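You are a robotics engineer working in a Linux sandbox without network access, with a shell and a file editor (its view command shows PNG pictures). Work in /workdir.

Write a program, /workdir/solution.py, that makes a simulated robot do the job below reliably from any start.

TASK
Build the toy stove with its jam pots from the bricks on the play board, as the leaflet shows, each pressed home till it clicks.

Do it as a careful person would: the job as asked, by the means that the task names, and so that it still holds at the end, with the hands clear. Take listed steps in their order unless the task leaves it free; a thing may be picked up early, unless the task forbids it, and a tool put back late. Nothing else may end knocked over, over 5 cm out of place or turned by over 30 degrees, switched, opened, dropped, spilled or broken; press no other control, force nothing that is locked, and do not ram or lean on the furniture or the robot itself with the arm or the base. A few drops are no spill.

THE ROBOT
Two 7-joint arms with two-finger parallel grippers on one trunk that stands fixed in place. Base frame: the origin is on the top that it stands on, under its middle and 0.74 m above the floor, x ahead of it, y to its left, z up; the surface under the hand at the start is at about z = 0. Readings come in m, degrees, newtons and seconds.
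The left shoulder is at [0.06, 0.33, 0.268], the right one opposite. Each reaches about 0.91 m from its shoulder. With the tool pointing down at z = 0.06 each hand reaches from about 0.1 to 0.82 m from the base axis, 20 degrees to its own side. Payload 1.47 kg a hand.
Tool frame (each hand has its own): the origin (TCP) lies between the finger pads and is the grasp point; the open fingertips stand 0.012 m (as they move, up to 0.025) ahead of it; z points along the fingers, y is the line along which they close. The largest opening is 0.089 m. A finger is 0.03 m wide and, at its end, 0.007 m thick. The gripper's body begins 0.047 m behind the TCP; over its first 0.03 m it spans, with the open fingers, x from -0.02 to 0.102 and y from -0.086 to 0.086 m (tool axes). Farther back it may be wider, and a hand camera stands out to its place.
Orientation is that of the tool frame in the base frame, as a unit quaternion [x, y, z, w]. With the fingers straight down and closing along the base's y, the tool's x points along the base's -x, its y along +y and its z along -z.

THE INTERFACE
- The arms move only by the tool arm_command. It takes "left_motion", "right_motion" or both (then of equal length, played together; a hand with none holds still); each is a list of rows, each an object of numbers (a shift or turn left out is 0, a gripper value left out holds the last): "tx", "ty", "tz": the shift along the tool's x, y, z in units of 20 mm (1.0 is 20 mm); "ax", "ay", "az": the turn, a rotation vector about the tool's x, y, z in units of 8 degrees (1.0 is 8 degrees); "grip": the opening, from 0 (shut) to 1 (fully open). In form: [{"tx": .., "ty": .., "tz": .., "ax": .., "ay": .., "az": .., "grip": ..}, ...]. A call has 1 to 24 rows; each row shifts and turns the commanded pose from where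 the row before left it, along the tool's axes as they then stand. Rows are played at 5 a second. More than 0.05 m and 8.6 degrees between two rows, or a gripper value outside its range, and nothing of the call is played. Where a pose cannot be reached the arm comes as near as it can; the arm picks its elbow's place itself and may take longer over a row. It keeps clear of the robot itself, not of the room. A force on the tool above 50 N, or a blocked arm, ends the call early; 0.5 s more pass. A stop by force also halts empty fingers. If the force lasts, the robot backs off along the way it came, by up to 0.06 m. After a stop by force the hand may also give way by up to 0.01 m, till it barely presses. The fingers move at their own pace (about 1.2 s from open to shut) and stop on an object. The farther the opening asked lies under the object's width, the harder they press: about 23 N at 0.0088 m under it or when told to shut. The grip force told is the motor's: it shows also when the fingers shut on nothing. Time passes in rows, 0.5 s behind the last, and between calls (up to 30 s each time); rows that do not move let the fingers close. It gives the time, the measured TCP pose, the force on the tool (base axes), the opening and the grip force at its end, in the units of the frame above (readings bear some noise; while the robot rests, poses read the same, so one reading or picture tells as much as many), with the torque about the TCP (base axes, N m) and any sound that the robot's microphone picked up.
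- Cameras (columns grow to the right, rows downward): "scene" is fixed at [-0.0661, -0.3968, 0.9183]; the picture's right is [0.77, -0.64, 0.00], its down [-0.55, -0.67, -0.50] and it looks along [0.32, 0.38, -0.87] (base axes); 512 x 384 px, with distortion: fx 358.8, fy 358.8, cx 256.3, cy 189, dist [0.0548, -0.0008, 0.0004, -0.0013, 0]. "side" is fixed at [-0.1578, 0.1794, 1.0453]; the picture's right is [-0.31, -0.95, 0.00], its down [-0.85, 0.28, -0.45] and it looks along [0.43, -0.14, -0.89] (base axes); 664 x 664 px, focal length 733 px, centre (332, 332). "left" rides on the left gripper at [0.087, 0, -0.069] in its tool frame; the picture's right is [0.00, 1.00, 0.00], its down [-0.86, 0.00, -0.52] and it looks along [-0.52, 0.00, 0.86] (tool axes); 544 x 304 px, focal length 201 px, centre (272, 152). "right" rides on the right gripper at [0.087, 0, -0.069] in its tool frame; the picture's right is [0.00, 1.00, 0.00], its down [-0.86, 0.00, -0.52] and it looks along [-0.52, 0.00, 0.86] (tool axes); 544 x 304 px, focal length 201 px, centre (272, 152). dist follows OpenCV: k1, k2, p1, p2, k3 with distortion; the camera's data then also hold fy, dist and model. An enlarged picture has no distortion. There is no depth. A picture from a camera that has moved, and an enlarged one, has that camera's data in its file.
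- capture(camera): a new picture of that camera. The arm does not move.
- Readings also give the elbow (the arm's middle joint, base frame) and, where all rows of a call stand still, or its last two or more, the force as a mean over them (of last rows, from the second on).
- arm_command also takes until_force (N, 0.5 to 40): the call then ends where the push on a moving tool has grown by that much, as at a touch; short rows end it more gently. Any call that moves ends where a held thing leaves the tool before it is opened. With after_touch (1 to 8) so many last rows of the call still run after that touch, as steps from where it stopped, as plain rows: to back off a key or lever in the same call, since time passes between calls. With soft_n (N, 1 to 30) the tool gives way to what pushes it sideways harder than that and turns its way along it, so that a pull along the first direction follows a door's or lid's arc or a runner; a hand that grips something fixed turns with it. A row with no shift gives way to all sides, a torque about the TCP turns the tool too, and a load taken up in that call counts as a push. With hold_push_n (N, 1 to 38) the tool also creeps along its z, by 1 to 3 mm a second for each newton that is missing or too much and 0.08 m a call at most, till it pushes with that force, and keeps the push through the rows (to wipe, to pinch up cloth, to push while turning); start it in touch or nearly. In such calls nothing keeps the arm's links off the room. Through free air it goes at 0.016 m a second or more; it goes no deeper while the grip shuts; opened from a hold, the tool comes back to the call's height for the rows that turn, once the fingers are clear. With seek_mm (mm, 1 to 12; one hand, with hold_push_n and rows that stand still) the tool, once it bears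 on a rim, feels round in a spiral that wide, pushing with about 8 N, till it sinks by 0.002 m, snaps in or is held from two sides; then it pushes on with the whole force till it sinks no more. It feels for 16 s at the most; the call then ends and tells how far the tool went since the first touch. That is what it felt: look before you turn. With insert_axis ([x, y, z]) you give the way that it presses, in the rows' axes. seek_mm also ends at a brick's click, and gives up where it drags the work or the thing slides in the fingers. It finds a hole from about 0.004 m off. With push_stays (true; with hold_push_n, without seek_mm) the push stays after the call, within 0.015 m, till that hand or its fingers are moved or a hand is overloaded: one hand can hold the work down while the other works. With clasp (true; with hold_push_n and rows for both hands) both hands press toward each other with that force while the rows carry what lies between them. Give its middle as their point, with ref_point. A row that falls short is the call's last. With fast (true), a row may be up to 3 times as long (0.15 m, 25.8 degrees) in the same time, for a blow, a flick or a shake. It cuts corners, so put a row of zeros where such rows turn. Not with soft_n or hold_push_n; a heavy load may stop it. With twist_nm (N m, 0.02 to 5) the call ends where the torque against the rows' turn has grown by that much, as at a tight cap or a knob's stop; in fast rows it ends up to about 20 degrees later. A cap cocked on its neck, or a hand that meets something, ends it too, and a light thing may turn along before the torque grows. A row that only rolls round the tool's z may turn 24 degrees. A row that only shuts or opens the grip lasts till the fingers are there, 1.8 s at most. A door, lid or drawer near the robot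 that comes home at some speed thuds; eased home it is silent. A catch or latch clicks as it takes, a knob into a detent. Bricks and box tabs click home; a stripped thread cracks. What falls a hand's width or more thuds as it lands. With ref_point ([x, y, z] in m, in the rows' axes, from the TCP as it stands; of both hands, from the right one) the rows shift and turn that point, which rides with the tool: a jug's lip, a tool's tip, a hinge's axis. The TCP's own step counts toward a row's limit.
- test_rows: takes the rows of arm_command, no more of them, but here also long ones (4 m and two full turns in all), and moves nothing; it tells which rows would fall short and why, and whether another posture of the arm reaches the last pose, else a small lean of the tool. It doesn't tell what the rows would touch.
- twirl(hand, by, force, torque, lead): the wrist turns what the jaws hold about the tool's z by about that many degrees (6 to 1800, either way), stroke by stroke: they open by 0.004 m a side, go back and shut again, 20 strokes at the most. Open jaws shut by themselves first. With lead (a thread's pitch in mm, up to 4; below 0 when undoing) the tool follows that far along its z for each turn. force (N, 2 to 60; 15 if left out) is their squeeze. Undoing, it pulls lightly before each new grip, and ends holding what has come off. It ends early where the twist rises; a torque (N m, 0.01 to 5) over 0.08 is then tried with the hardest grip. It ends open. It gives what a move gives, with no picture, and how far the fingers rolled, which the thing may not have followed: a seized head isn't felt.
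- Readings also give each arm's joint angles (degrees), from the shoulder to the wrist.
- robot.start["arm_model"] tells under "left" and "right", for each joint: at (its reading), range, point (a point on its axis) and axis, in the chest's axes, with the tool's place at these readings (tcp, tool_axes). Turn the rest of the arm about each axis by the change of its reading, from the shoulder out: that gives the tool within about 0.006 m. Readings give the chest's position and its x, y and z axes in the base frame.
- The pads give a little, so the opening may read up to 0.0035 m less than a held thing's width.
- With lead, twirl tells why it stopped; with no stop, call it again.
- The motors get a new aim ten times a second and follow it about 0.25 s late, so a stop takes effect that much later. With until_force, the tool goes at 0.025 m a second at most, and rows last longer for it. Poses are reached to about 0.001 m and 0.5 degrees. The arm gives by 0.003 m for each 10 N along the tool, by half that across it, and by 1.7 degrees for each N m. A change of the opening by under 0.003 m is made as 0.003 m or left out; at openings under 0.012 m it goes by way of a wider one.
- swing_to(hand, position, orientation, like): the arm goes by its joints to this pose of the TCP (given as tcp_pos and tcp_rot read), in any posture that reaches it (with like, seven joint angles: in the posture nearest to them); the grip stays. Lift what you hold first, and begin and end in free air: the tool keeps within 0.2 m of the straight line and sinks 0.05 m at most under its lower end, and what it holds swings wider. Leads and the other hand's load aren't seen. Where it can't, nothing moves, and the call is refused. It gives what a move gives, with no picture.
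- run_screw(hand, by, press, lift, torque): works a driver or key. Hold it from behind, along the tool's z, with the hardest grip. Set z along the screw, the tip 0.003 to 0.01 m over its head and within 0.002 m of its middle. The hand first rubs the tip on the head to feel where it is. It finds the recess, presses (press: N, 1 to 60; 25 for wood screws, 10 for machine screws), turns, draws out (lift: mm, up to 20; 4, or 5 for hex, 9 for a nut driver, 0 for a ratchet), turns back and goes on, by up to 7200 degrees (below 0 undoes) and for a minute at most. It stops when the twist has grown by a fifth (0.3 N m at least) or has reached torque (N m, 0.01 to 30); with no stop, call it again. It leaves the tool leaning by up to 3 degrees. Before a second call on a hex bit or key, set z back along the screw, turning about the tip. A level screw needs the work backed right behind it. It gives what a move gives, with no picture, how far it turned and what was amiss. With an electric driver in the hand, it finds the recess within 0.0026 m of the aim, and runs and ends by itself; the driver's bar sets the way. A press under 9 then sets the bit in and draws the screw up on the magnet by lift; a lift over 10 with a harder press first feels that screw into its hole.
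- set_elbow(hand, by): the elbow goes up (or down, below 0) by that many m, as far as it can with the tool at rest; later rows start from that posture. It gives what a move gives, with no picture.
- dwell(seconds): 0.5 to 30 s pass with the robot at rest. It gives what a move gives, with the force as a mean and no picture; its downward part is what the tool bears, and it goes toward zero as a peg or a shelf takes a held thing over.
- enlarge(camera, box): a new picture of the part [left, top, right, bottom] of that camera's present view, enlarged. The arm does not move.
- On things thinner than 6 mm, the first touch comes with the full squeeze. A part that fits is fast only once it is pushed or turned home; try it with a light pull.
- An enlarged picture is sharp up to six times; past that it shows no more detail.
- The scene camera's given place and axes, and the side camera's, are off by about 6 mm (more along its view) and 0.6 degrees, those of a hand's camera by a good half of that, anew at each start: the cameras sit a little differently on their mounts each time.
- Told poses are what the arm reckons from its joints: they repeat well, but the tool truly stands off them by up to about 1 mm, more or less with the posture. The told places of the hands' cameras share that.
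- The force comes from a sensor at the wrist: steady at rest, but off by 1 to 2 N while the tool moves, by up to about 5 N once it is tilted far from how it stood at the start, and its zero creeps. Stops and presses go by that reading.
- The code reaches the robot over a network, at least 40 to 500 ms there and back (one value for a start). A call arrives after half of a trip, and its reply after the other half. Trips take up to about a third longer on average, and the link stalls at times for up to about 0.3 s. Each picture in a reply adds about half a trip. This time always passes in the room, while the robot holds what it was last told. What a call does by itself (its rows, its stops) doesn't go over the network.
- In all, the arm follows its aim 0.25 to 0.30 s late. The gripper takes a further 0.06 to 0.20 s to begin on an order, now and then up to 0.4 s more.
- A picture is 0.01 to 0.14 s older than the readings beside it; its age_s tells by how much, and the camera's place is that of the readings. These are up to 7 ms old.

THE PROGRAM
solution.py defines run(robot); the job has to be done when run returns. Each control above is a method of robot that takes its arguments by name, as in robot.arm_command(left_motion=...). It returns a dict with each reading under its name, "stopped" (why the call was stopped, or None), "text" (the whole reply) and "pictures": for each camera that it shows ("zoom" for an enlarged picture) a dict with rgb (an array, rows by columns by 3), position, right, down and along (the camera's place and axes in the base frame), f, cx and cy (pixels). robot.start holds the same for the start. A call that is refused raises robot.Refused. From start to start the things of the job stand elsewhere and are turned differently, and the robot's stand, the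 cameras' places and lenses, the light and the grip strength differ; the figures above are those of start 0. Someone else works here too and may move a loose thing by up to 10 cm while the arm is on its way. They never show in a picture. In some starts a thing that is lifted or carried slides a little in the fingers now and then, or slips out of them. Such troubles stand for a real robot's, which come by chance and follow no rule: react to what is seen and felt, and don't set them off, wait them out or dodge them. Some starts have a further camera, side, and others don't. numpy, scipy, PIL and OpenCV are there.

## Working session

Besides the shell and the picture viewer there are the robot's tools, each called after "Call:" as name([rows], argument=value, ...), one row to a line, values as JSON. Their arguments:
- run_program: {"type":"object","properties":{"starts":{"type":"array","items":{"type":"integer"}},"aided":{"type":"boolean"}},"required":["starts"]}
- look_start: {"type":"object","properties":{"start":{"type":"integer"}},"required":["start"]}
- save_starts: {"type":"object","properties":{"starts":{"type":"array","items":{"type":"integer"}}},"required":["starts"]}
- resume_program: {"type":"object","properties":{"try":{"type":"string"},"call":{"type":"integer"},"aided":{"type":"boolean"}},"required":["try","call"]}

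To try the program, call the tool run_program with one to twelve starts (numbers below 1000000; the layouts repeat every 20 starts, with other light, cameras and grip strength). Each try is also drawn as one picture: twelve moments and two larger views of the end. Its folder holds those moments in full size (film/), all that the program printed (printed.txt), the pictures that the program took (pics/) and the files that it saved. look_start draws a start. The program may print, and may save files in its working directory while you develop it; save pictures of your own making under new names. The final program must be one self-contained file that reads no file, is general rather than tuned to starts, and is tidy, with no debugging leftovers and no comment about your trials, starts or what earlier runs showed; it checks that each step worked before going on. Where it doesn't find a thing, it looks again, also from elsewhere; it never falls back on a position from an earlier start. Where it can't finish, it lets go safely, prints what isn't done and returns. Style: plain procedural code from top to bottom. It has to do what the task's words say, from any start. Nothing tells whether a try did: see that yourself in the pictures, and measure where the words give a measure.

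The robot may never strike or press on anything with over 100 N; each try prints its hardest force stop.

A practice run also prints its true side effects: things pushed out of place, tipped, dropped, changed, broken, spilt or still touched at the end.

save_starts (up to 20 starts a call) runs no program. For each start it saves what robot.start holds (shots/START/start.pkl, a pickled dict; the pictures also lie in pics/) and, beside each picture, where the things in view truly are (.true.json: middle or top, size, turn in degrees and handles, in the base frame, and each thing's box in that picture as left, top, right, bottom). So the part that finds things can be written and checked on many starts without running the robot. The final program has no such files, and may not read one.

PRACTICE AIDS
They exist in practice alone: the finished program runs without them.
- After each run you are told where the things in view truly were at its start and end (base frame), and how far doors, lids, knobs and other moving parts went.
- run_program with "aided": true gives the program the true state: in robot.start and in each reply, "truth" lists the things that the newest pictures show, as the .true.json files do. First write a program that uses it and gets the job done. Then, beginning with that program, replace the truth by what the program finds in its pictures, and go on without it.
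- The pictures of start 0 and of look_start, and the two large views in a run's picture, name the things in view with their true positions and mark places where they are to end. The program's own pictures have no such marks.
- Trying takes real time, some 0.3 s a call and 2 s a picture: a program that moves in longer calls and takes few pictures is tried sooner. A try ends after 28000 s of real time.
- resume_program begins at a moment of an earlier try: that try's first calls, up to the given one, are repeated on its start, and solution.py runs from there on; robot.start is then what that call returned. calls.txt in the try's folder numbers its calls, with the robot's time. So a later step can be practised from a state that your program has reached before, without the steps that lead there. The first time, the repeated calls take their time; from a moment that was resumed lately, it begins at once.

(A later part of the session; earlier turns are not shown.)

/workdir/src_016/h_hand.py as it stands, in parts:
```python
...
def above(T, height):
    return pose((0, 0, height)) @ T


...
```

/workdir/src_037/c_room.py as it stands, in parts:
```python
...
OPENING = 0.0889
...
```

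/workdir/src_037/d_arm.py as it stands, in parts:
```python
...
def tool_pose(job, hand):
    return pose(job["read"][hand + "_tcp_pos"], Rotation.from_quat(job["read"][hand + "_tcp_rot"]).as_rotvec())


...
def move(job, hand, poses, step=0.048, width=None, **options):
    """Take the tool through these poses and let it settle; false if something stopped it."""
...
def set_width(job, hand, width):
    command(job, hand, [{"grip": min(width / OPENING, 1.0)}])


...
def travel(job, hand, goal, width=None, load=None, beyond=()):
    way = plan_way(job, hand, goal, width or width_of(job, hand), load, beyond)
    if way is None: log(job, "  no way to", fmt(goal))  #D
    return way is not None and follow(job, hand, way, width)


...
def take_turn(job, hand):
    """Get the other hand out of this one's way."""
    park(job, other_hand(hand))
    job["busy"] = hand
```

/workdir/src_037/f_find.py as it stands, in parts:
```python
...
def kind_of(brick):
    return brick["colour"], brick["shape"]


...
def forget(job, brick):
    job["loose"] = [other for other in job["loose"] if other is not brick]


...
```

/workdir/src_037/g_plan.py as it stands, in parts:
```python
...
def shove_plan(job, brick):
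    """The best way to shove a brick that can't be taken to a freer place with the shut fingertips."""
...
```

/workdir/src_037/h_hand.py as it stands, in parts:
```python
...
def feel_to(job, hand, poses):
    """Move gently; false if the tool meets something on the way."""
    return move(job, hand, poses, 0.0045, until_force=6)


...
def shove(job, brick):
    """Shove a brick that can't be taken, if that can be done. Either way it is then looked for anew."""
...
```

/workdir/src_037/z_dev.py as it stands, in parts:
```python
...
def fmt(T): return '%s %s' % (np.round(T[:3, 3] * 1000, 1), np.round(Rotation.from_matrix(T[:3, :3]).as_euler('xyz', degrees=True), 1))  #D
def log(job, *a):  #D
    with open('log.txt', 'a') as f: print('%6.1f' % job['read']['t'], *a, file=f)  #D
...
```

```bash
cd /workdir && cat src/h_hand.py
```

```text
# ---------------------------------------------------------------- taking bricks and pressing them home

ON_TOP = 0.0036
HOVER = 0.008
CARRY = 0.13


def holding(job, hand, hold):
    return -0.006 < width_of(job, hand) - hold["width"] < 0.003


def feel_to(job, hand, poses):
    """Move gently; false if the tool meets something on the way."""
    return move(job, hand, poses, 0.0045, until_force=6)


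def back_out(job, hand, distance):
    move(job, hand, [behind(tool_pose(job, hand), distance)])


def pick_up(job, plan):
    """Go over a brick, look at it once more, take it and lift it."""
    hand, brick, hold = plan["hand"], plan["brick"], plan["hold"]
    take_turn(job, hand)
    onward = [plan["tool"], raised(job, plan["tool"], CARRY)]
    if not travel(job, hand, behind(plan["tool"]), hold["width"] + 2 * MARGIN, beyond=onward):
        job["tried"].append((hand, plan["tool"]))
        return False
    seen = look_again(job, hand, brick)
    if seen is None or kind_of(seen) != kind_of(brick):
        job["tried"].append((hand, plan["tool"]))
        return False
    change = inverse(brick["T"]) @ seen["T"]
    log(job, "  again", fmt(change))  #D
    if brick["shape"] == "small round brick":
        change = change @ spin("z", -heading(change[:3, 0]))
    if norm(change[:3, 3]) > 0.004 or norm(turn_of(change)) > np.radians(8):
        return False
    T = brick["T"] @ change
    tool = T @ inverse(hold["H"])
    move(job, hand, [behind(tool, 0.04)])
    feel_to(job, hand, [tool])
    if norm(tool_pose(job, hand)[:3, 3] - tool[:3, 3]) < 0.002:
        hold["H"] = inverse(tool_pose(job, hand)) @ T
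        set_width(job, hand, 0)
        if holding(job, hand, hold):
            job["held"][hand] = dict(hold, colour=seen["colour"], light=seen["light"])
            if not over_plate(job, T[:2, 3]) or comes_away(job, hand):
                forget(job, seen)
                move(job, hand, [raised(job, tool_pose(job, hand), tool[2, 3] + 0.03)])
                return True
            del job["held"][hand]
        set_width(job, hand, min(max(width_of(job, hand), hold["width"]) + 2 * MARGIN, OPENING))
    move(job, hand, [behind(tool)])
    still = look_again(job, hand, seen)
    if still and norm(still["T"][:3, 3] - T[:3, 3]) < 0.003:
        job["tried"].append((hand, tool))
    return False


def measure_hold(job, hand, view=None):
    """Find how the brick sits between the fingers, where it may have slid or turned."""
    hold, tool = job["held"][hand], tool_pose(job, hand)
    shape, parts = hold["shape"], alone(hold["shape"])
    view = view or look(job, hand, middle_of(shape, tool @ hold["H"]), 0.03 + 2 * half_size(shape).max())
    pads = pose((0, 0, tip_reach(hold["width"]) - 0.005))

    def fit(guesses, reach):
        T = search(view, parts, [tool @ H for H in guesses], reach, view["fingers"])[0][1]
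        return refine([view], parts, T, view["fingers"], (T, (0.002, 0.002, 0.002, 0.05, 0.05, 0.1)))

    T, quality = fit([hold["H"]], 0.002)
    if quality < 0.6 or norm((inverse(tool) @ T)[:3, 3] - hold["H"][:3, 3]) > 0.0015:
        yaws = (-12, 0, 12) if shape.startswith("round") else (0,)
        slid = [pose((0, 0, down)) @ pads @ spin("y", pitch) @ inverse(pads) @ hold["H"] @ spin("z", yaw)
                for down in (-0.004, 0, 0.004, 0.008) for pitch in range(-30, 31, 6) for yaw in yaws]
        T, quality = max((T, quality), fit(slid, 0.012), key=lambda result: result[1])
    log(job, "  hold", fmt(inverse(hold["H"]) @ inverse(tool) @ T), "q %.2f" % quality, "H", fmt(inverse(tool) @ T))  #D
    if quality > 0.45:
        hold["H"] = inverse(tool) @ T
    return quality > 0.45


def seating_pose(seat, hold, placing):
    """The tool's pose, turned about as planned, that has the held brick on its seat."""
    turn = heading((placing @ hold["H"])[:3, 0])
    if symmetry(hold["shape"]) >= 90:
        turn -= wrap(turn, symmetry(hold["shape"]))
    return seat @ spin("z", turn) @ inverse(hold["H"])


def away_from_neighbours(job, step):
    """The direction, in the seat's axes, that leads off the bricks which stand close beside it."""
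    points, half = seat_obstacles(job, step), half_size(step[1])[:2]
    points = points[(points[:, 2] > STUD_H + 0.001) & (np.abs(points[:, :2]) < half + 0.002).all(1), :2]
    way = -(np.sign(points) * (np.abs(points) > half)).sum(0)
    way = np.sign(way) * (np.abs(way) > 0.5 * np.abs(way).max())
    return np.array([*way, 0])


def outward(job, hand, distance):
    """A level shift away from the hand's shoulder: the way in which the arm bends when it pushes down."""
    offset = wrist_offset(job, hand, tool_pose(job, hand))
    return pose((*(offset * distance / norm(offset)), 0))


def bear_down(job, hand, force, **options):
    down = [float(v) for v in -tool_pose(job, hand)[2, :3]]
    command(job, hand, [{}] * 5, hold_push_n=force, insert_axis=down, **options)


def push_down(job, hand, home, forces, studs=0):
    """Go down till the tool touches, then push with one force after another till a brick has clicked, giving way
    sideways, and ease off again. home is the tool's height with the brick home. A held brick that stays on top of
    its studs, of which there are so many, feels round for them."""
    def height():
        return tool_pose(job, hand)[2, 3] - home

    clicks, load = job["clicks"], 0
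    touched = not move(job, hand, [above(tool_pose(job, hand), -height() - 0.0025)], 0.0013, until_force=4)
    for force in forces:
        if touched and (job["clicks"] <= clicks or load < 16) and height() > -0.0025:
            load = force
            bear_down(job, hand, load, soft_n=1.5)
            stuck = 0 if studs == 1 else 0.0033 if load < 3 * studs else 0.0027
            if studs and job["clicks"] <= clicks and stuck < height() < 0.006:
                studs = 0
                bear_down(job, hand, load, seek_mm=3)
            if height() > ON_TOP:
                break
    while load > 9:
        load = max(load - 9, 9)
        bear_down(job, hand, load, soft_n=1.5)
    if load:
        move(job, hand, [above(outward(job, hand, 0.0022) @ tool_pose(job, hand), 0.0026)])


def comes_away(job, hand):
    """Lift the held brick off the model. If the model isn't seen to stay behind, go back down."""
    tool = tool_pose(job, hand)
    move(job, hand, [above(tool, 0.012)])
    view = look(job, hand, job["plate"][:3, 3] + (0, 0, 0.02), 0.16)
    plate = fit_plate(job, view, job["plate"], 0.008, heights=(0, 0.006, 0.012), blockers=held_solids(job, hand))
    if plate is not None and plate[2, 3] < BOARD + 0.0025:
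        return True
    feel_to(job, hand, [tool])
    return False


def still_suits(job, step, hold, placing):
    """Whether a brick can be pressed home as it now sits between the fingers."""
    tool, boxes = seating_pose(np.eye(4), hold, placing), boxes_round(hold)
    clear = gap_to_points(tool, boxes, seat_obstacles(job, step)) > 0.0008 and lowest_of(tool, boxes) > -0.002
    return clear and tool[2, 2] < -0.9


def reach_seat(job, hand, step, placing):
    """Carry the brick to a place over its seat, from where the model is seen as it stands now."""
    hold = job["held"][hand]
    height = max(model_top(job) + 0.02 - BOARD - seat_of(step)[2, 3], 0.035)
    for _ in range(3):
        goal = seating_pose(job["plate"] @ seat_of(step), hold, placing)
        if strain(job, hand, goal) == np.inf or not travel(job, hand, above(goal, height), load=hold, beyond=[goal]):
            job["tried"].append((hand, goal))
            return False
        if not (holding(job, hand, hold) and measure_hold(job, hand) and find_plate(job, hand)):
            return False
        goal = seating_pose(job["plate"] @ seat_of(step), hold, placing)
        if norm((above(goal, height) - tool_pose(job, hand))[:3, 3]) < 0.02:
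            return still_suits(job, step, hold, placing)
    return False


def aim_at_seat(job, hand, step, placing, trusting):
    """Lower the held brick to just over its studs and see both in one view: gives the seat's pose, or None.
    If trusting, the last sight of the model will do where this view shows too little of it."""
    hold, seat = job["held"][hand], seat_of(step)
    offset = pose(0.002 * away_from_neighbours(job, step) + (0, 0, HOVER))
    goal = seating_pose(job["plate"] @ seat @ offset, hold, placing)
    move(job, hand, [above(goal, max(tool_pose(job, hand)[2, 3] - goal[2, 3] - 0.004, 0))])
    if not feel_to(job, hand, [goal]) or not holding(job, hand, hold):
        return None
    view = look(job, hand, (job["plate"] @ seat)[:3, 3], 0.11)
    measure_hold(job, hand, view)
    plate = fit_plate(job, view, job["plate"], 0.005, blockers=held_solids(job, hand))
    if plate is None:
        return job["plate"] @ seat if trusting else None
    return plate @ seat


def has_clicked(job):
    """Whether the brick that is now being built in has clicked, and nothing has come loose."""
    return job["clicks"] >= len(job["model"])


def on_its_studs(job, hand, step):
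    """Whether the held brick is seen to have gone onto its studs, where they are now. The fingers hide too much of
    the smallest brick to tell."""
    view = look(job, hand, (job["plate"] @ seat_of(step))[:3, 3], 0.11)
    measure_hold(job, hand, view)
    plate = fit_plate(job, view, job["plate"], 0.006, blockers=held_solids(job, hand))
    if plate is not None:
        job["plate"] = level_pose(plate, BOARD)
    off = inverse(job["plate"] @ seat_of(step)) @ tool_pose(job, hand) @ job["held"][hand]["H"]
    log(job, "  sits", fmt(off))  #D
    return off[2, 3] < ON_TOP and norm(off[:2, 3]) < 0.004 and tilt_of(off) < 8 and SHAPES[step[1]][0] > 1


def press_on(job, hand, step, placing, seat):
    """Press the held brick onto its studs. True once it is on them, whether or not it has clicked."""
    hold = job["held"][hand]
    goal = outward(job, hand, -0.00025) @ seating_pose(seat, hold, placing)
    log(job, "  hover", fmt(inverse(seat) @ tool_pose(job, hand) @ hold["H"]))  #D
    if norm((goal - tool_pose(job, hand))[:2, 3]) > 0.005 or tool_pose(job, hand)[2, 3] < goal[2, 3] + 0.004:
        return False
    over, away = above(goal, 0.0054), seat[:3, :3] @ away_from_neighbours(job, step)
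    move(job, hand, [over])
    for _ in range(2):
        if norm((goal - tool_pose(job, hand))[:2, 3]) > 0.00055:
            move(job, hand, [pose(0.0016 * away) @ over if away.any() else above(over, 0.0016)])
            move(job, hand, [over])
    log(job, "  before", fmt(inverse(goal @ hold["H"]) @ tool_pose(job, hand) @ hold["H"]))  #D
    push_down(job, hand, goal[2, 3], (13, 18, 22, 26), len(stud_places(step[1])))
    log(job, "  after", has_clicked(job), fmt(inverse(goal @ hold["H"]) @ tool_pose(job, hand) @ hold["H"]))  #D
    if has_clicked(job):
        return True
    return holding(job, hand, hold) and (on_its_studs(job, hand, step) or not comes_away(job, hand))


def let_go(job, hand):
    hold = job["held"].pop(hand)
    set_width(job, hand, hold["width"] + 2 * MARGIN)
    return hold


def viewpoints(job, hand, shape, T):
    """Poses over a brick at the model from which the hand's camera sees it, the best first."""
    place, options = pushed_out(job, hand, np.array([*T[:2, 3], model_top(job) + 0.06])), []
    for yaw in range(0, 360, 30):
        tool = downward(place, yaw)
        options.append((effort(job, hand, tool) + 10 * share_hidden(job, shape, T, eye_of(job, hand, tool)), tool))
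    return [tool for _, tool in by_cost(options)]


def stands_proud(job, hand, step):
    """By how much a step's brick stands above its seat; None if it isn't there."""
    shape, seat = step[1], seat_of(step)
    view = look(job, hand, middle_of(shape, job["plate"] @ seat), 0.12)
    plate = fit_plate(job, view, job["plate"], 0.006, blockers=solids_of(shape, job["plate"] @ seat))
    if plate is None:
        return None
    job["plate"] = level_pose(plate, BOARD)
    blockers = view["fingers"] + [body_solid(part, plate @ P) for part, P in job["model"]]
    T = search(view, alone(shape), [above(plate @ seat, lift) for lift in (0, 0.002)], 0.001, blockers)[0][1]
    T, quality = refine([view], alone(shape), T, blockers, (plate @ seat, (0.00005, 0.00005, 0.004, 0.03, 0.03, 0.01)))
    log(job, "  proud", fmt(inverse(plate @ seat) @ T), "q %.2f" % quality)  #D
    foot = half_size(shape) * [(1, 1, 0), (1, -1, 0), (-1, 1, 0), (-1, -1, 0)]
    if quality < 0.5 or share_hidden(job, shape, job["plate"] @ seat, view["T"][:3, 3]) > 0.5:
        return None
    return apply(inverse(plate @ seat) @ T, foot)[:, 2].max()


def pressing_pose(job, hand, step):
    """Where the shut fingertips bear on the middle of a step's brick, as nearly as its neighbours let them."""
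    seat, obstacles, options = job["plate"] @ seat_of(step), seat_obstacles(job, step), []
    top = SHAPES[step[1]][2] + STUD_H
    obstacles = obstacles[(np.abs(obstacles) > (*half_size(step[1])[:2] + PLAY, top + PLAY)).any(1)]
    for yaw, offset in product(range(0, 360, 15), (0, -0.004, 0.004, -0.008, 0.008)):
        tool = downward((0, 0, top + tip_reach(0)), yaw) @ pose((offset, 0, 0))
        turn = norm(turn_of(inverse(tool_pose(job, hand)) @ seat @ tool))
        options.append((effort(job, hand, seat @ tool) + turn + 200 * abs(offset), {"tool": tool}))
    best = cheapest(options, lambda option: shortfall(
        gap_to_points(above(option["tool"], -0.001), gripper_boxes(0, 0), obstacles), 0.001, 0.004))
    return best and seat @ best["tool"]


def press_with_tips(job, hand, step):
    """Press a brick that sits on its studs with the shut fingertips."""
    tool = pressing_pose(job, hand, step)
    if tool is not None and travel(job, hand, above(tool, 0.03), 0.04):
        set_width(job, hand, 0)
        if feel_to(job, hand, [above(tool, 0.006)]):
            push_down(job, hand, tool[2, 3], (16, 22, 27, 32, 38))
        move(job, hand, [above(tool, 0.04)])
        set_width(job, hand, 0.05)


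def inspect(job, hand, step):
    """By how much a step's brick stands above its seat, seen from here or from elsewhere; None if it isn't there."""
    proud = stands_proud(job, hand, step)
    for tool in viewpoints(job, hand, step[1], job["plate"] @ seat_of(step))[:3]:
        if proud is None and travel(job, hand, tool, 0.07) and find_plate(job, hand):
            proud = stands_proud(job, hand, step)
    return proud


def press_home(job, hand, step):
    """See that the brick on a step's seat is home, and press it till it is. If it isn't, it counts as loose."""
    proud = inspect(job, hand, step)
    for _ in range(3):
        if proud is not None and (proud > 0.0012 or not has_clicked(job)):
            press_with_tips(job, hand, step)
            proud = inspect(job, hand, step)
    if has_clicked(job) if proud is None else proud < 0.0012:
        return True
    T = above(job["plate"] @ seat_of(step), proud or STUD_H)
    look_again(job, hand, {"colour": step[0], "shape": step[1], "T": T})
    return False


def make_fast(job):
    """If a brick of the model was heard to come loose, press on one after another till it clicks again."""
    built, hand = STEPS[:len(job["model"]) - 1], job["busy"]
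    for step in reversed(built):
        if job["clicks"] < len(built) and pressing_pose(job, hand, step) is not None and find_plate(job, hand):
            log(job, "MAKE FAST", step)  #D
            press_with_tips(job, hand, step)
    job["clicks"] = len(built)


def fit_on(job, hand, step, placing):
    """Build the held brick in."""
    for attempt in range(4):
        if not reach_seat(job, hand, step, placing):
            break
        seat = aim_at_seat(job, hand, step, placing, attempt > 0)
        if seat is not None and press_on(job, hand, step, placing, seat):
            let_go(job, hand)
            move(job, hand, [above(tool_pose(job, hand), 0.05)])
            return press_home(job, hand, step)
    return False


def set_down(job, hand, tool):
    """Go toward this pose till the held brick touches, let go of it and see how it lies."""
    feel_to(job, hand, [tool])
    T = tool_pose(job, hand) @ job["held"][hand]["H"]
    job["used"].append(T[:2, 3])
    hold = let_go(job, hand)
    back_out(job, hand, 0.06)
    look_again(job, hand, dict(hold, T=T))


def put_down(job, hand, step, holds):
    """Set the held brick down on a free spot: on one that suits the step, or else where the hand parks."""
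    hold = job["held"][hand]
    move(job, hand, [raised(job, tool_pose(job, hand), CARRY)])
    for _ in range(6):
        if not holding(job, hand, hold):
            return
        measure_hold(job, hand)
        plan = resting_plan(job, hand, hold, step, holds if step[:2] == kind_of(hold) else ())
        if plan is None:
            break
        job["tried"].append((hand, plan["tool"]))
        if travel(job, hand, above(plan["tool"], 0.025), load=hold, beyond=[plan["tool"]]) and holding(job, hand, hold):
            job["tried"].pop()
            before = hold["H"]
            measure_hold(job, hand)
            return set_down(job, hand, plan["tool"] @ before @ inverse(hold["H"]))
        if tool_pose(job, hand)[2, 3] < 0.12:
            back_out(job, hand, 0.04)
    travel(job, hand, job["parking"][hand], load=hold)
    set_down(job, hand, above(tool_pose(job, hand), -tool_pose(job, hand)[2, 3]))


def shove(job, brick):
    """Shove a brick that can't be taken, if that can be done. Either way it is then looked for anew."""
    plan = shove_plan(job, brick)
    log(job, "SHOVE", kind_of(brick), plan and (plan["hand"], np.round(plan["ahead"], 3), fmt(plan["way"][1]), plan["cost"]))  #D
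    if plan is not None:
        hand, way = plan["hand"], plan["way"]
        take_turn(job, hand)
        if travel(job, hand, way[0], 0.03, beyond=way[1:]):
            set_width(job, hand, 0)
            feel_to(job, hand, way[1:])
            move(job, hand, [above(tool_pose(job, hand), 0.06)])
            set_width(job, hand, OPENING)
    job["last seen"] = brick["T"][:3, 3]
    forget(job, brick)
```

```bash
cd /workdir && cat src/a_model.py src/c_room.py; cat build.sh
```

```text
"""Build the toy stove with its jam pots from the loose bricks around the play board."""
from functools import lru_cache
from itertools import product

import cv2
import numpy as np
from scipy import ndimage
from scipy.optimize import least_squares
from scipy.spatial.transform import Rotation

# ---------------------------------------------------------------- the bricks and the leaflet

PITCH, TALL, FLAT = 0.016, 0.0192, 0.0064
STUD_R, HOLE_R, STUD_H, PLAY, SEAM = 0.00464, 0.0029, 0.00425, 0.00025, 0.0004
WALL, TUBE_R, PIN_R = 0.0024, (0.0048, 0.0065), (0.003,)
BOARD = 0.006

# shape: studs along its x, studs along its y, height of the body, round or not
SHAPES = {
    "base plate": (8, 6, FLAT, False),
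    "2x3 brick": (3, 2, TALL, False),
    "3x3 plate": (3, 3, FLAT, False),
    "1x6 brick": (6, 1, TALL, False),
    "1x2 brick": (2, 1, TALL, False),
    "round brick": (2, 2, TALL, True),
    "round plate": (2, 2, FLAT, True),
    "small round brick": (1, 1, TALL, True),
}

# The leaflet's steps: colour, shape, first column from the left, first row from the front,
# height above the base plate's top, and the turn of the brick's long side against the plate's.
HOB = 2 * TALL + FLAT
STEPS = (
    ("black", "2x3 brick", 3, 1, 0, 90),
    ("white", "2x3 brick", 1, 1, 0, 90),
    ("white", "2x3 brick", 5, 1, 0, 90),
    ("orange", "2x3 brick", 3, 1, TALL, 90),
    ("white", "2x3 brick", 1, 1, TALL, 90),
    ("white", "2x3 brick", 5, 1, TALL, 90),
    ("grey", "3x3 plate", 1, 1, 2 * TALL, 0),
    ("grey", "3x3 plate", 4, 1, 2 * TALL, 0),
    ("white", "1x6 brick", 1, 3, HOB, 0),
    ("purple", "round brick", 1, 1, HOB, 0),
    ("blue", "round brick", 5, 1, HOB, 0),
    ("red", "round plate", 1, 1, HOB + TALL, 0),
    ("blue", "round brick", 5, 1, HOB + TALL, 0),
    ("yellow", "1x2 brick", 3, 3, HOB + TALL, 0),
    ("black", "round plate", 5, 1, HOB + 2 * TALL, 0),
    ("red", "small round brick", 7, 0, 0, 0),
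)

# ---------------------------------------------------------------- poses, as 4 x 4 matrices


def pose(position=(0, 0, 0), turn=(0, 0, 0)):
    """The pose with this position and this rotation vector (radians)."""
    T = np.eye(4)
    T[:3, :3] = cv2.Rodrigues(np.array(turn, float))[0]
    T[:3, 3] = position
    return T


def spin(axis, degrees):
    return pose(turn=np.eye(3)["xyz".index(axis)] * np.radians(degrees))


def above(T, height):
    return pose((0, 0, height)) @ T


def turned_about(T, point, turn):
    return pose(point, turn) @ pose(-np.asarray(point)) @ T


def inverse(T):
    out = np.eye(4)
    out[:3, :3] = T[:3, :3].T
    out[:3, 3] = -T[:3, :3].T @ T[:3, 3]
    return out


def apply(T, points):
    return np.asarray(points) @ T[:3, :3].T + T[:3, 3]


def turn_of(T):
    return Rotation.from_matrix(T[:3, :3]).as_rotvec()


def norm(v):
    return np.linalg.norm(v, axis=-1)


def wrap(degrees, period=360):
    return (degrees + period / 2) % period - period / 2


def heading(v):
    return np.degrees(np.arctan2(v[1], v[0]))


def tilt_of(T):
    return np.degrees(np.arccos(np.clip(T[2, 2], -1, 1)))


# ---------------------------------------------------------------- edge models
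# A solid is (pose of its middle, half sizes, round or not). A brick's origin is the middle of its foot.


def half_size(shape):
    nx, ny, height, _ = SHAPES[shape]
    return np.array([nx * PITCH / 2 - PLAY, ny * PITCH / 2 - PLAY, height / 2])


def seat_of(step):
    """Where a step's brick belongs, in the base plate's axes."""
    _, shape, column, row, height, turn = step
    wide, deep = SHAPES[shape][1::-1] if turn else SHAPES[shape][:2]
    return pose(((column + wide / 2 - 4) * PITCH, (row + deep / 2 - 3) * PITCH, FLAT + height)) @ spin("z", turn)


def symmetry(shape):
    """The least turn, in degrees, that leaves a brick as it was."""
    nx, ny = SHAPES[shape][:2]
    return 180 if nx != ny else 90 if nx > 1 else 15


def middle_of(shape, T):
    return apply(T, (0, 0, SHAPES[shape][2] / 2))


def stud_places(shape):
    nx, ny, height, _ = SHAPES[shape]
    return [np.array([(i - (nx - 1) / 2) * PITCH, (j - (ny - 1) / 2) * PITCH, height])
            for i in range(nx) for j in range(ny)]


def body_solid(shape, T):
    half = half_size(shape)
    return T @ pose((0, 0, half[2])), half, SHAPES[shape][3]


def solids_of(shape, T):
    stud = np.array([STUD_R, STUD_R, STUD_H / 2])
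    return [body_solid(shape, T)] + [(T @ pose(p + (0, 0, STUD_H / 2)), stud, True) for p in stud_places(shape)]


def in_solids(points, solids):
    """Which points lie within any of these solids."""
    out = np.zeros(len(points), bool)
    for T, half, is_round in solids:
        local = np.abs(apply(inverse(T), points)) / half
        out |= (local < 1).all(1) & ((norm(local[:, :2]) < 1) | (not is_round))
    return out


def line_samples(a, b, step):
    a, b = np.array(a, float), np.array(b, float)
    count = max(2, int(norm(b - a) / step))
    points = a + (b - a) * ((np.arange(count) + 0.5) / count)[:, None]
    return np.hstack([points, np.tile((b - a) / norm(b - a), (count, 1))])


def circle_samples(centre, radius, step):
    count = max(12, 4 * int(np.pi * radius / step / 2))
    angle = (np.arange(count) + 0.5) * 2 * np.pi / count
    c, s, zero = np.cos(angle), np.sin(angle), np.zeros(count)
    return np.hstack([np.asarray(centre) + radius * np.stack([c, s, zero], 1), np.stack([-s, c, zero], 1)])


def edges_of(shape, eye, step):
    """Rows of (point, direction) on a brick's edges as seen from eye, all in the brick's axes."""
    a, b, _ = half_size(shape)
    nx, ny, height, is_round = SHAPES[shape]
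    foot = SEAM if eye[2] > 0 else 0

    def corners(inset, z):
        return [(x * (a - inset), y * (b - inset), z) for x, y in ((1, 1), (-1, 1), (-1, -1), (1, -1))]

    def ring(inset, z):
        if is_round:
            return [circle_samples((0, 0, z), a - inset, step)]
        return [line_samples(p, q, step) for p, q in zip(corners(inset, z), np.roll(corners(inset, z), 1, 0))]

    rows, uprights = ring(0, height) + ring(0, foot), corners(0, foot)
    if is_round:
        angles = np.arctan2(eye[1], eye[0]) + np.array([-1, 1]) * np.arccos(a / max(norm(eye[:2]), a))
        uprights = [(a * np.cos(angle), a * np.sin(angle), foot) for angle in angles if norm(eye[:2]) > 1.05 * a]
    rows += [line_samples(p, (*p[:2], height), step) for p in uprights]
    for p in stud_places(shape):
        top = p + (0, 0, STUD_H)
        rows += [circle_samples(top, STUD_R, step), circle_samples(top, HOLE_R, step), circle_samples(p, STUD_R, step)]
    if eye[2] < 0:
        rows += ring(WALL, 0)
        for i, j in product(range(nx - 1), range(max(ny - 1, 1))):
            centre = ((i + 1 - nx / 2) * PITCH, (j + 1 - ny / 2) * PITCH * (ny > 1), 0)
            rows += [circle_samples(centre, radius, step) for radius in (TUBE_R if ny > 1 else PIN_R)]
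    return np.vstack(rows)


def hidden(points, eye, solids, skin=0.00015):
    """Which points cannot be seen from eye."""
    out = np.zeros(len(points), bool)
    for T, half, is_round in solids:
        start = (points - T[:3, 3]) @ T[:3, :3]
        way = (eye - points) @ T[:3, :3] + 1e-12
        half = half - skin
        t1, t2 = (-half - start) / way, (half - start) / way
        enter, leave = np.minimum(t1, t2), np.maximum(t1, t2)
        if is_round:
            a = way[:, 0] ** 2 + way[:, 1] ** 2
            b = start[:, 0] * way[:, 0] + start[:, 1] * way[:, 1]
            root = np.sqrt(np.maximum(b * b - a * (start[:, 0] ** 2 + start[:, 1] ** 2 - half[0] ** 2), 0))
            enter[:, 0], leave[:, 0] = (-b - root) / a, (-b + root) / a
        out |= np.maximum(enter.max(1), 0) < np.minimum(leave.min(1), 1)
    return out


def alone(shape):
    return [(shape, np.eye(4))]


def visible_edges(parts, T, eye, blockers, step):
    """The edge samples, in the model's axes, that show when a model of (shape, pose) parts stands at T."""
    eye = apply(inverse(T), eye)
    rows, solids = [], [(inverse(T) @ B, half, is_round) for B, half, is_round in blockers]
    for shape, P in parts:
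        own = edges_of(shape, apply(inverse(P), eye), step)
        rows.append(np.hstack([apply(P, own[:, :3]), own[:, 3:] @ P[:3, :3].T]))
        solids += solids_of(shape, P)
    rows = np.vstack(rows)
    for solid in sorted(solids, key=lambda solid: -solid[1].prod()):
        rows = rows[~hidden(rows[:, :3], eye, [solid])]
    return rows


# ---------------------------------------------------------------- the gripper and the room round it

HANDS = {"left": 1, "right": -1}
OPENING = 0.0889
FINGER = ((0.0, 0.018, 0.007), (0.018, 0.039, 0.0115), (0.039, 0.053, 0.017), (0.053, 0.08, 0.041))
FINGER_HALF = 0.015
HOUSING = (((-0.021, 0, -0.08), (0.0315, 0.05, -0.045)), ((-0.045, 0, -0.295), (0.045, 0.045, -0.077)),
           ((-0.06, 0, -0.13), (-0.035, 0.025, -0.078)), ((0.04, 0, -0.13), (0.112, 0.02, -0.074)),
           ((0.072, 0, -0.08), (0.101, 0.02, -0.062)))
LEAFLET_LEAN = 0.3
CELL = 0.004
CORNER = np.array([-0.05, -0.9])
CELLS = CORNER + CELL * np.dstack(np.mgrid[:225, :470])


def tip_reach(width):
    """How far the fingertips stand ahead of the TCP at this opening."""
    return np.sqrt(0.055 ** 2 - (width / 2 - 0.009) ** 2) - 0.03


def gripper_boxes(closed, opened):
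    """Low and high corners, in the tool's axes, of what the gripper's +y half sweeps between two openings."""
    tip = tip_reach(closed)
    fingers = [((-FINGER_HALF, closed / 2, tip - end), (FINGER_HALF, opened / 2 + thick, tip - begin))
               for begin, end, thick in FINGER]
    return np.array(fingers + list(HOUSING))


def finger_solids(tool, width):
    boxes = gripper_boxes(width, width)[:len(FINGER)]
    return [(tool @ pose((low + high) / 2 * (1, side, 1)), (high - low) / 2 + 0.0006, False)
            for low, high in boxes for side in (1, -1)]


@lru_cache
def surface_points(shape):
    """Points all over a brick, 2 to 3 mm apart."""
    points = []
    for T, half, is_round in solids_of(shape, np.eye(4)):
        lattice = np.stack(np.meshgrid(*[np.linspace(-1, 1, int(2 * h / 0.0028) + 2) for h in half]), -1).reshape(-1, 3)
        lattice = lattice[np.abs(lattice).max(1) == 1]
        if is_round:
            lattice[:, :2] /= np.maximum(norm(lattice[:, :2]), 1)[:, None]
        points.append(apply(T, lattice * half))
    return np.vstack(points)


def built_parts(job):
    return [(shape, job["plate"] @ seat) for shape, seat in job["model"]]


def model_top(job):
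    return max(T[2, 3] + SHAPES[shape][2] for shape, T in built_parts(job)) + STUD_H


def over_plate(job, places):
    return (np.abs((places - job["plate"][:2, 3]) @ job["plate"][:2, :2]) < half_size("base plate")[:2]).all(-1)


def model_solids(job):
    return [body_solid(shape, T) for shape, T in built_parts(job)]


def share_hidden(job, shape, T, eye):
    """How much of a brick the model hides from eye."""
    return hidden(apply(T, visible_edges(alone(shape), T, eye, (), 0.003)[:, :3]), eye, model_solids(job)).mean()


def all_parts(job, skip=()):
    return built_parts(job) + [(brick["shape"], brick["T"]) for brick in job["loose"]
                               if not any(brick is other for other in skip)]


def obstacle_points(job, near, skip=()):
    """Points on the model and on the loose bricks near a place."""
    return np.vstack([np.zeros((0, 3))] + [apply(T, surface_points(shape)) for shape, T in all_parts(job, skip)
                                           if norm(T[:2, 3] - near[:2]) < 0.2])


def cell_value(grid, points):
    index = np.round((np.asarray(points)[..., :2] - CORNER) / CELL).astype(int)
    return grid[np.clip(index[..., 0], 0, grid.shape[0] - 1), np.clip(index[..., 1], 0, grid.shape[1] - 1)]


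def gap_to_points(tool, boxes, points):
    x, y, z = tool[:3, :3].T @ (points - tool[:3, 3]).T
    y, gap = np.abs(y), 0.02
    for low, high in boxes:
        near = (z > low[2] - gap) & (z < high[2] + gap) & (y > low[1] - gap) & (y < high[1] + gap)
        local = np.column_stack([x[near], y[near], z[near]])
        gap = norm(np.maximum(np.maximum(low - local, local - high), 0)).min(initial=gap)
    return gap


def points_on(tool, boxes, layers):
    shares = np.stack(np.meshgrid((0, 0.5, 1), (0, 0.5, 1), np.linspace(0, 1, layers)), -1).reshape(-1, 3)
    points = (boxes[:, None, 0] + shares * (boxes[:, None, 1] - boxes[:, None, 0])).reshape(-1, 3)
    return apply(tool, np.vstack([points, points * (1, -1, 1)]))


def lowest_of(tool, boxes):
    return points_on(tool, boxes, 2)[:, 2].min()


def gap_to_tall_things(job, tool, boxes):
    """What stands behind the board is the leaflet, which leans back."""
    points = points_on(tool, boxes, 5)
    points[:, 0] -= LEAFLET_LEAN * points[:, 2] * (points[:, 0] > job["centre"][0] + 0.15)
    return cell_value(job["room"], points).min()


def gap_to_floor(job, tool, boxes):
    points = points_on(tool, boxes[:1], 2)
    return (points[:, 2] - cell_value(job["floor"], points)).min()


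def robot_solids(job, extra, height=0.29):
    """The arms' feet and the camera post."""
    discs = [(job["shoulder"][hand], 0.06) for hand in HANDS] + [((0, 0), 0.05), ((0.045, 0), 0.025)]
    return [(pose((*centre, height / 2 - 0.005)), np.array([radius + extra, radius + extra, height / 2 + 0.005]), True)
            for centre, radius in discs]


def disc(radius):
    size = 2 * int(round(radius)) + 1
    return cv2.getStructuringElement(cv2.MORPH_ELLIPSE, (size, size))


def footprints(job):
    """The cells under the model and under the loose bricks."""
    mask = np.zeros(CELLS.shape[:2], np.uint8)
    for shape, T in all_parts(job):
        outline = np.int32(np.round((apply(T, surface_points(shape))[:, :2] - CORNER) / CELL))[:, ::-1]
        cv2.fillConvexPoly(mask, cv2.convexHull(np.ascontiguousarray(outline)), 1)
    return mask > 0


def update_room(job):
    """Work out the floor's height, the distance to the nearest tall thing and how far the table goes on beside each
    shoulder from all that was seen so far. Each cell is judged by the views that look down on it most steeply.
    Things at the sides may have a rim that overhangs."""
    labels, count = ndimage.label(cv2.morphologyEx(np.uint8(job["board"]), cv2.MORPH_OPEN, disc(2)))
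    board = np.zeros(labels.shape, np.uint8)
    if count:
        largest = labels == 1 + np.bincount(labels.ravel())[1:].argmax()
        cv2.fillConvexPoly(board, cv2.convexHull(cv2.findNonZero(np.uint8(largest))), 1)
    job["floor"] = BOARD * cv2.dilate(board, disc(1))
    covered = np.uint8((job["slant of bare"] > job["slant of seen"] + 0.25) & ~footprints(job) & (board == 0))
    core = cv2.morphologyEx(covered, cv2.MORPH_OPEN, disc(0.034 / CELL))
    tall = (cv2.dilate(core, disc(0.016 / CELL)) & cv2.morphologyEx(covered, cv2.MORPH_OPEN, disc(0.01 / CELL))) > 0
    tall = cv2.dilate(np.uint8(tall), np.ones((1, 9), np.uint8)) > 0
    tall |= (cv2.dilate(np.uint8(tall), np.ones((5, 1), np.uint8)) > 0) & (CELLS[..., 0] < job["centre"][0] + 0.15)
    for T, half, _ in robot_solids(job, 0):
        tall |= norm(CELLS - T[:2, 3]) < half[0]
    job["room"] = ndimage.distance_transform_edt(~tall) * CELL
    table = CELLS[0, (job["slant of bare"] < np.inf).sum(0) > 30, 1]
    job["side room"] = {hand: (side * (table - job["shoulder"][hand][1])).max(initial=0.2)
                        for hand, side in HANDS.items()}
#!/bin/bash
# build.sh [final] : src/*.py -> solution.py (final: without the lines marked #D)
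cd /workdir
if [ "$1" = final ]; then cat $(ls src/*.py | grep -v z_dev) | grep -v '#D$' > solution.py; else cat src/*.py > solution.py; fi
python3 -m py_compile solution.py && wc -l solution.py
```

```bash
cd /workdir && python3 - <<'EOF'
from ed import *
old = open('src/h_hand.py').read()
i = old.index('def shove(job, brick):')
new = '''def shove(job, brick):
    """Shove a brick that can't be taken, if that can be done. Either way it is then looked for anew."""
    for _ in range(4):
        plan = shove_plan(job, brick)
        log(job, "SHOVE", kind_of(brick), plan and (plan["hand"], np.round(plan["ahead"], 3), fmt(plan["way"][1]), plan["cost"]))  #D
        if plan is None:
            break
        hand, way = plan["hand"], plan["way"]
        take_turn(job, hand)
        if travel(job, hand, way[0], 0.03, beyond=way[1:]):
            set_width(job, hand, 0)
            feel_to(job, hand, way[1:])
            move(job, hand, [above(tool_pose(job, hand), 0.06)])
            set_width(job, hand, OPENING)
            break
        job["tried"].append((hand, way[1]))
    job["last seen"] = brick["T"][:3, 3]
    forget(job, brick)
'''
open('src/h_hand.py','w').write(old[:i]+new)
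EOF
./build.sh; cat simfall.py; grep -n -i "NOSHOVE\|noway\|FAIL" /tmp/sf0.txt | cut -c1-250 | tail
```

```text
2392 solution.py
from dev import *
import dev
dev.VERBOSE=False
class R:
    class Refused(Exception): pass
    def test_rows(self,**k): return {'text':'ok'}
def setpose(job,hand,T):
    job['read'][hand+'_tcp_pos']=list(T[:3,3]); job['read'][hand+'_tcp_rot']=list(Rotation.from_matrix(T[:3,:3]).as_quat())
    job['read'][hand+'_elbow']=list(wrist_and_elbow(job,hand,T)[1]+shoulder_of(job,hand))
    j=list(job['read'][hand+'_joint angles']); j[6]=(wrist_roll(job,hand,T)-180)*job['roll sense'][hand]; job['read'][hand+'_joint angles']=j
def settle(job,shape,T,rng):
    up=side_up({'shape':shape,'T':T}); up=np.array(up,float); w=T[:3,:3]@up
    ax=np.cross(w,(0,0,1)); T=pose(turn=ax*np.arccos(np.clip(w[2]/norm(w),-1,1))/(norm(ax)+1e-12))@pose(turn=turn_of(T))
    return T
def noisy(job,shape,middle,turn,rng):
    turn=spin('z',rng.normal()*1.0)@turn
    if tilt_of(turn)>3: turn=pose(turn=np.radians(1.2)*rng.normal(size=3))@turn
    m=np.array(middle[:2])+rng.normal(size=2)*0.001
    return resting(shape,m,float(cell_value(job['floor'],m)),turn)
def episode(run,n,seed):
    rng=np.random.default_rng(seed)
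    job=pickle.load(open(f'runs/{run}/job{n:02d}.pkl','rb')); job['robot']=R(); job['read']=dict(job['read']); job['tried'],job['used']=[],[]
    step=STEPS[n-1]; shape=step[1]
    own=bricks_for(job,step); job['loose']=[b for b in job['loose'] if kind_of(b)!=step[:2]]
    turns=fallen_turns(shape)+upright_turns(shape)[::2]
    if shape in('3x3 plate','round plate'): turns=[t for t in turns if abs(t[2,2])>0.7]
    for _ in range(1000):
        spot=job['plate'][:2,3]+rng.normal(size=2)*(0.12,0.2); turn=turns[rng.integers(len(turns))]
        T=noisy(job,shape,spot,turn,rng); pts=apply(T,surface_points(shape))
        if spot[0]>0.0 and spot[0]<job['plate'][0,3]+0.3 and cell_value(job['room'],pts).min()>0.008 and not cell_value(footprints(job),pts).any() and np.ptp(cell_value(job['floor'],pts))==0: break
    job['loose'].append({'colour':step[0],'shape':shape,'T':T,'merit':.8,'light':0})
    out=['%s %d seed %d %s at %s t%.0f room %.0f:'%(run[4:],n,seed,shape,np.round(middle_of(shape,T)[:2],3),tilt_of(T),1000*cell_value(job['room'],pts).min())]
    bearable=7.5
    for k in range(20):
        bricks=bricks_for(job,step); holds=seat_holds(job,step,bricks); plan=choose_plan(job,step,holds,bearable)
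        for h in HANDS: setpose(job,h,job['parking'][h])
        if plan is None:
            job['tried']=[]; seat=job['plate']@seat_of(step)
            b=min(bricks if holds else job['loose'],key=lambda brick:norm((brick['T']-seat)[:3,3])); sp=shove_plan(job,b)
            if sp is None: out.append('NOSHOVE'); 
            else:
                ok=plan_way(job,sp['hand'],sp['way'][0],0.03,None,sp['way'][1:]); out.append('shove' if ok else 'shove-noway')
                if ok: b['T']=pose(sp['ahead'])@b['T']; b['T']=noisy(job,b['shape'],middle_of(b['shape'],b['T']),settle(job,b['shape'],b['T'],rng),rng)
            if out[-3:]==['NOSHOVE']*3 or out[-3:]==['shove-noway']*3: return False,out
            continue
        hand,hold=plan['hand'],dict(plan['hold'],colour=plan['brick']['colour'])
        if plan_way(job,hand,behind(plan['tool']),hold['width']+2*MARGIN,None,[plan['tool']]) is None:
            job['tried'].append((hand,plan['tool'])); out.append('noway'); continue
        job['busy']=hand; forget(job,plan['brick']); bearable+=3
        if plan['placing'] is not None: out.append('%s d%.0f'%(hand[0],plan['cost'])); return True,out
        out.append('%s R%.0f'%(hand[0],plan['cost'])); setpose(job,hand,raised(job,plan['tool'],CARRY)); job['read'][hand+'_gripper_width']=hold['width']
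        for _ in range(6):
            rest=resting_plan(job,hand,hold,step,holds if step[:2]==kind_of(hold) else ())
            if rest is None: break
            if plan_way(job,hand,above(rest['tool'],0.025),hold['width'],hold,[rest['tool']]): break
            job['tried'].append((hand,rest['tool'])); out.append('rnoway'); rest=None
        if rest is None: out.append('NOREST'); T=job['parking'][hand]@hold['H']
        else: T=rest['tool']@hold['H']
        job['used'].append(T[:2,3]); sh=hold['shape']
        job['loose'].append({'colour':hold['colour'],'shape':sh,'T':noisy(job,sh,middle_of(sh,T),settle(job,sh,T,rng),rng),'merit':.8,'light':0})
    return False,out
if __name__=='__main__':
    import os
    if len(sys.argv)==4:
        print(*episode(sys.argv[1],int(sys.argv[2]),int(sys.argv[3]))); sys.exit()
    runs=[r for r in sorted(os.listdir('runs')) if r[:3] in('035','036')]
    for seed in range(int(sys.argv[1]),int(sys.argv[2])):
        rng=np.random.default_rng(seed+10**6); run=runs[rng.integers(len(runs))]; n=int(rng.integers(1,17))
        if not os.path.exists(f'runs/{run}/job{n:02d}.pkl'): continue
        t=time.time(); ok,out=episode(run,n,seed)
        print('OK  ' if ok else 'FAIL',*out,'%.0fs'%(time.time()-t),flush=True)
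27:FAIL start46 7 seed 26 3x3 plate at [ 0.045 -0.443] t178 room 24: NOSHOVE NOSHOVE NOSHOVE 134s
47:OK   start43 3 seed 47 2x3 brick at [0.171 0.163] t89 room 122: noway noway r R33 r R5 l d2 4s
111:OK   start88 11 seed 112 round brick at [0.116 0.196] t87 room 70: noway noway l R36 r R7 r d2 7s
123:OK   start53 11 seed 124 round brick at [0.242 0.143] t89 room 184: l R11 rnoway l d4 3s
131:OK   start64 7 seed 132 3x3 plate at [ 0.034 -0.179] t178 room 68: r R38 rnoway rnoway rnoway r R8 l d6 6s
195:FAIL start88 13 seed 197 round brick at [0.058 0.069] t90 room 22: shove shove shove-noway shove-noway shove-noway 191s
```

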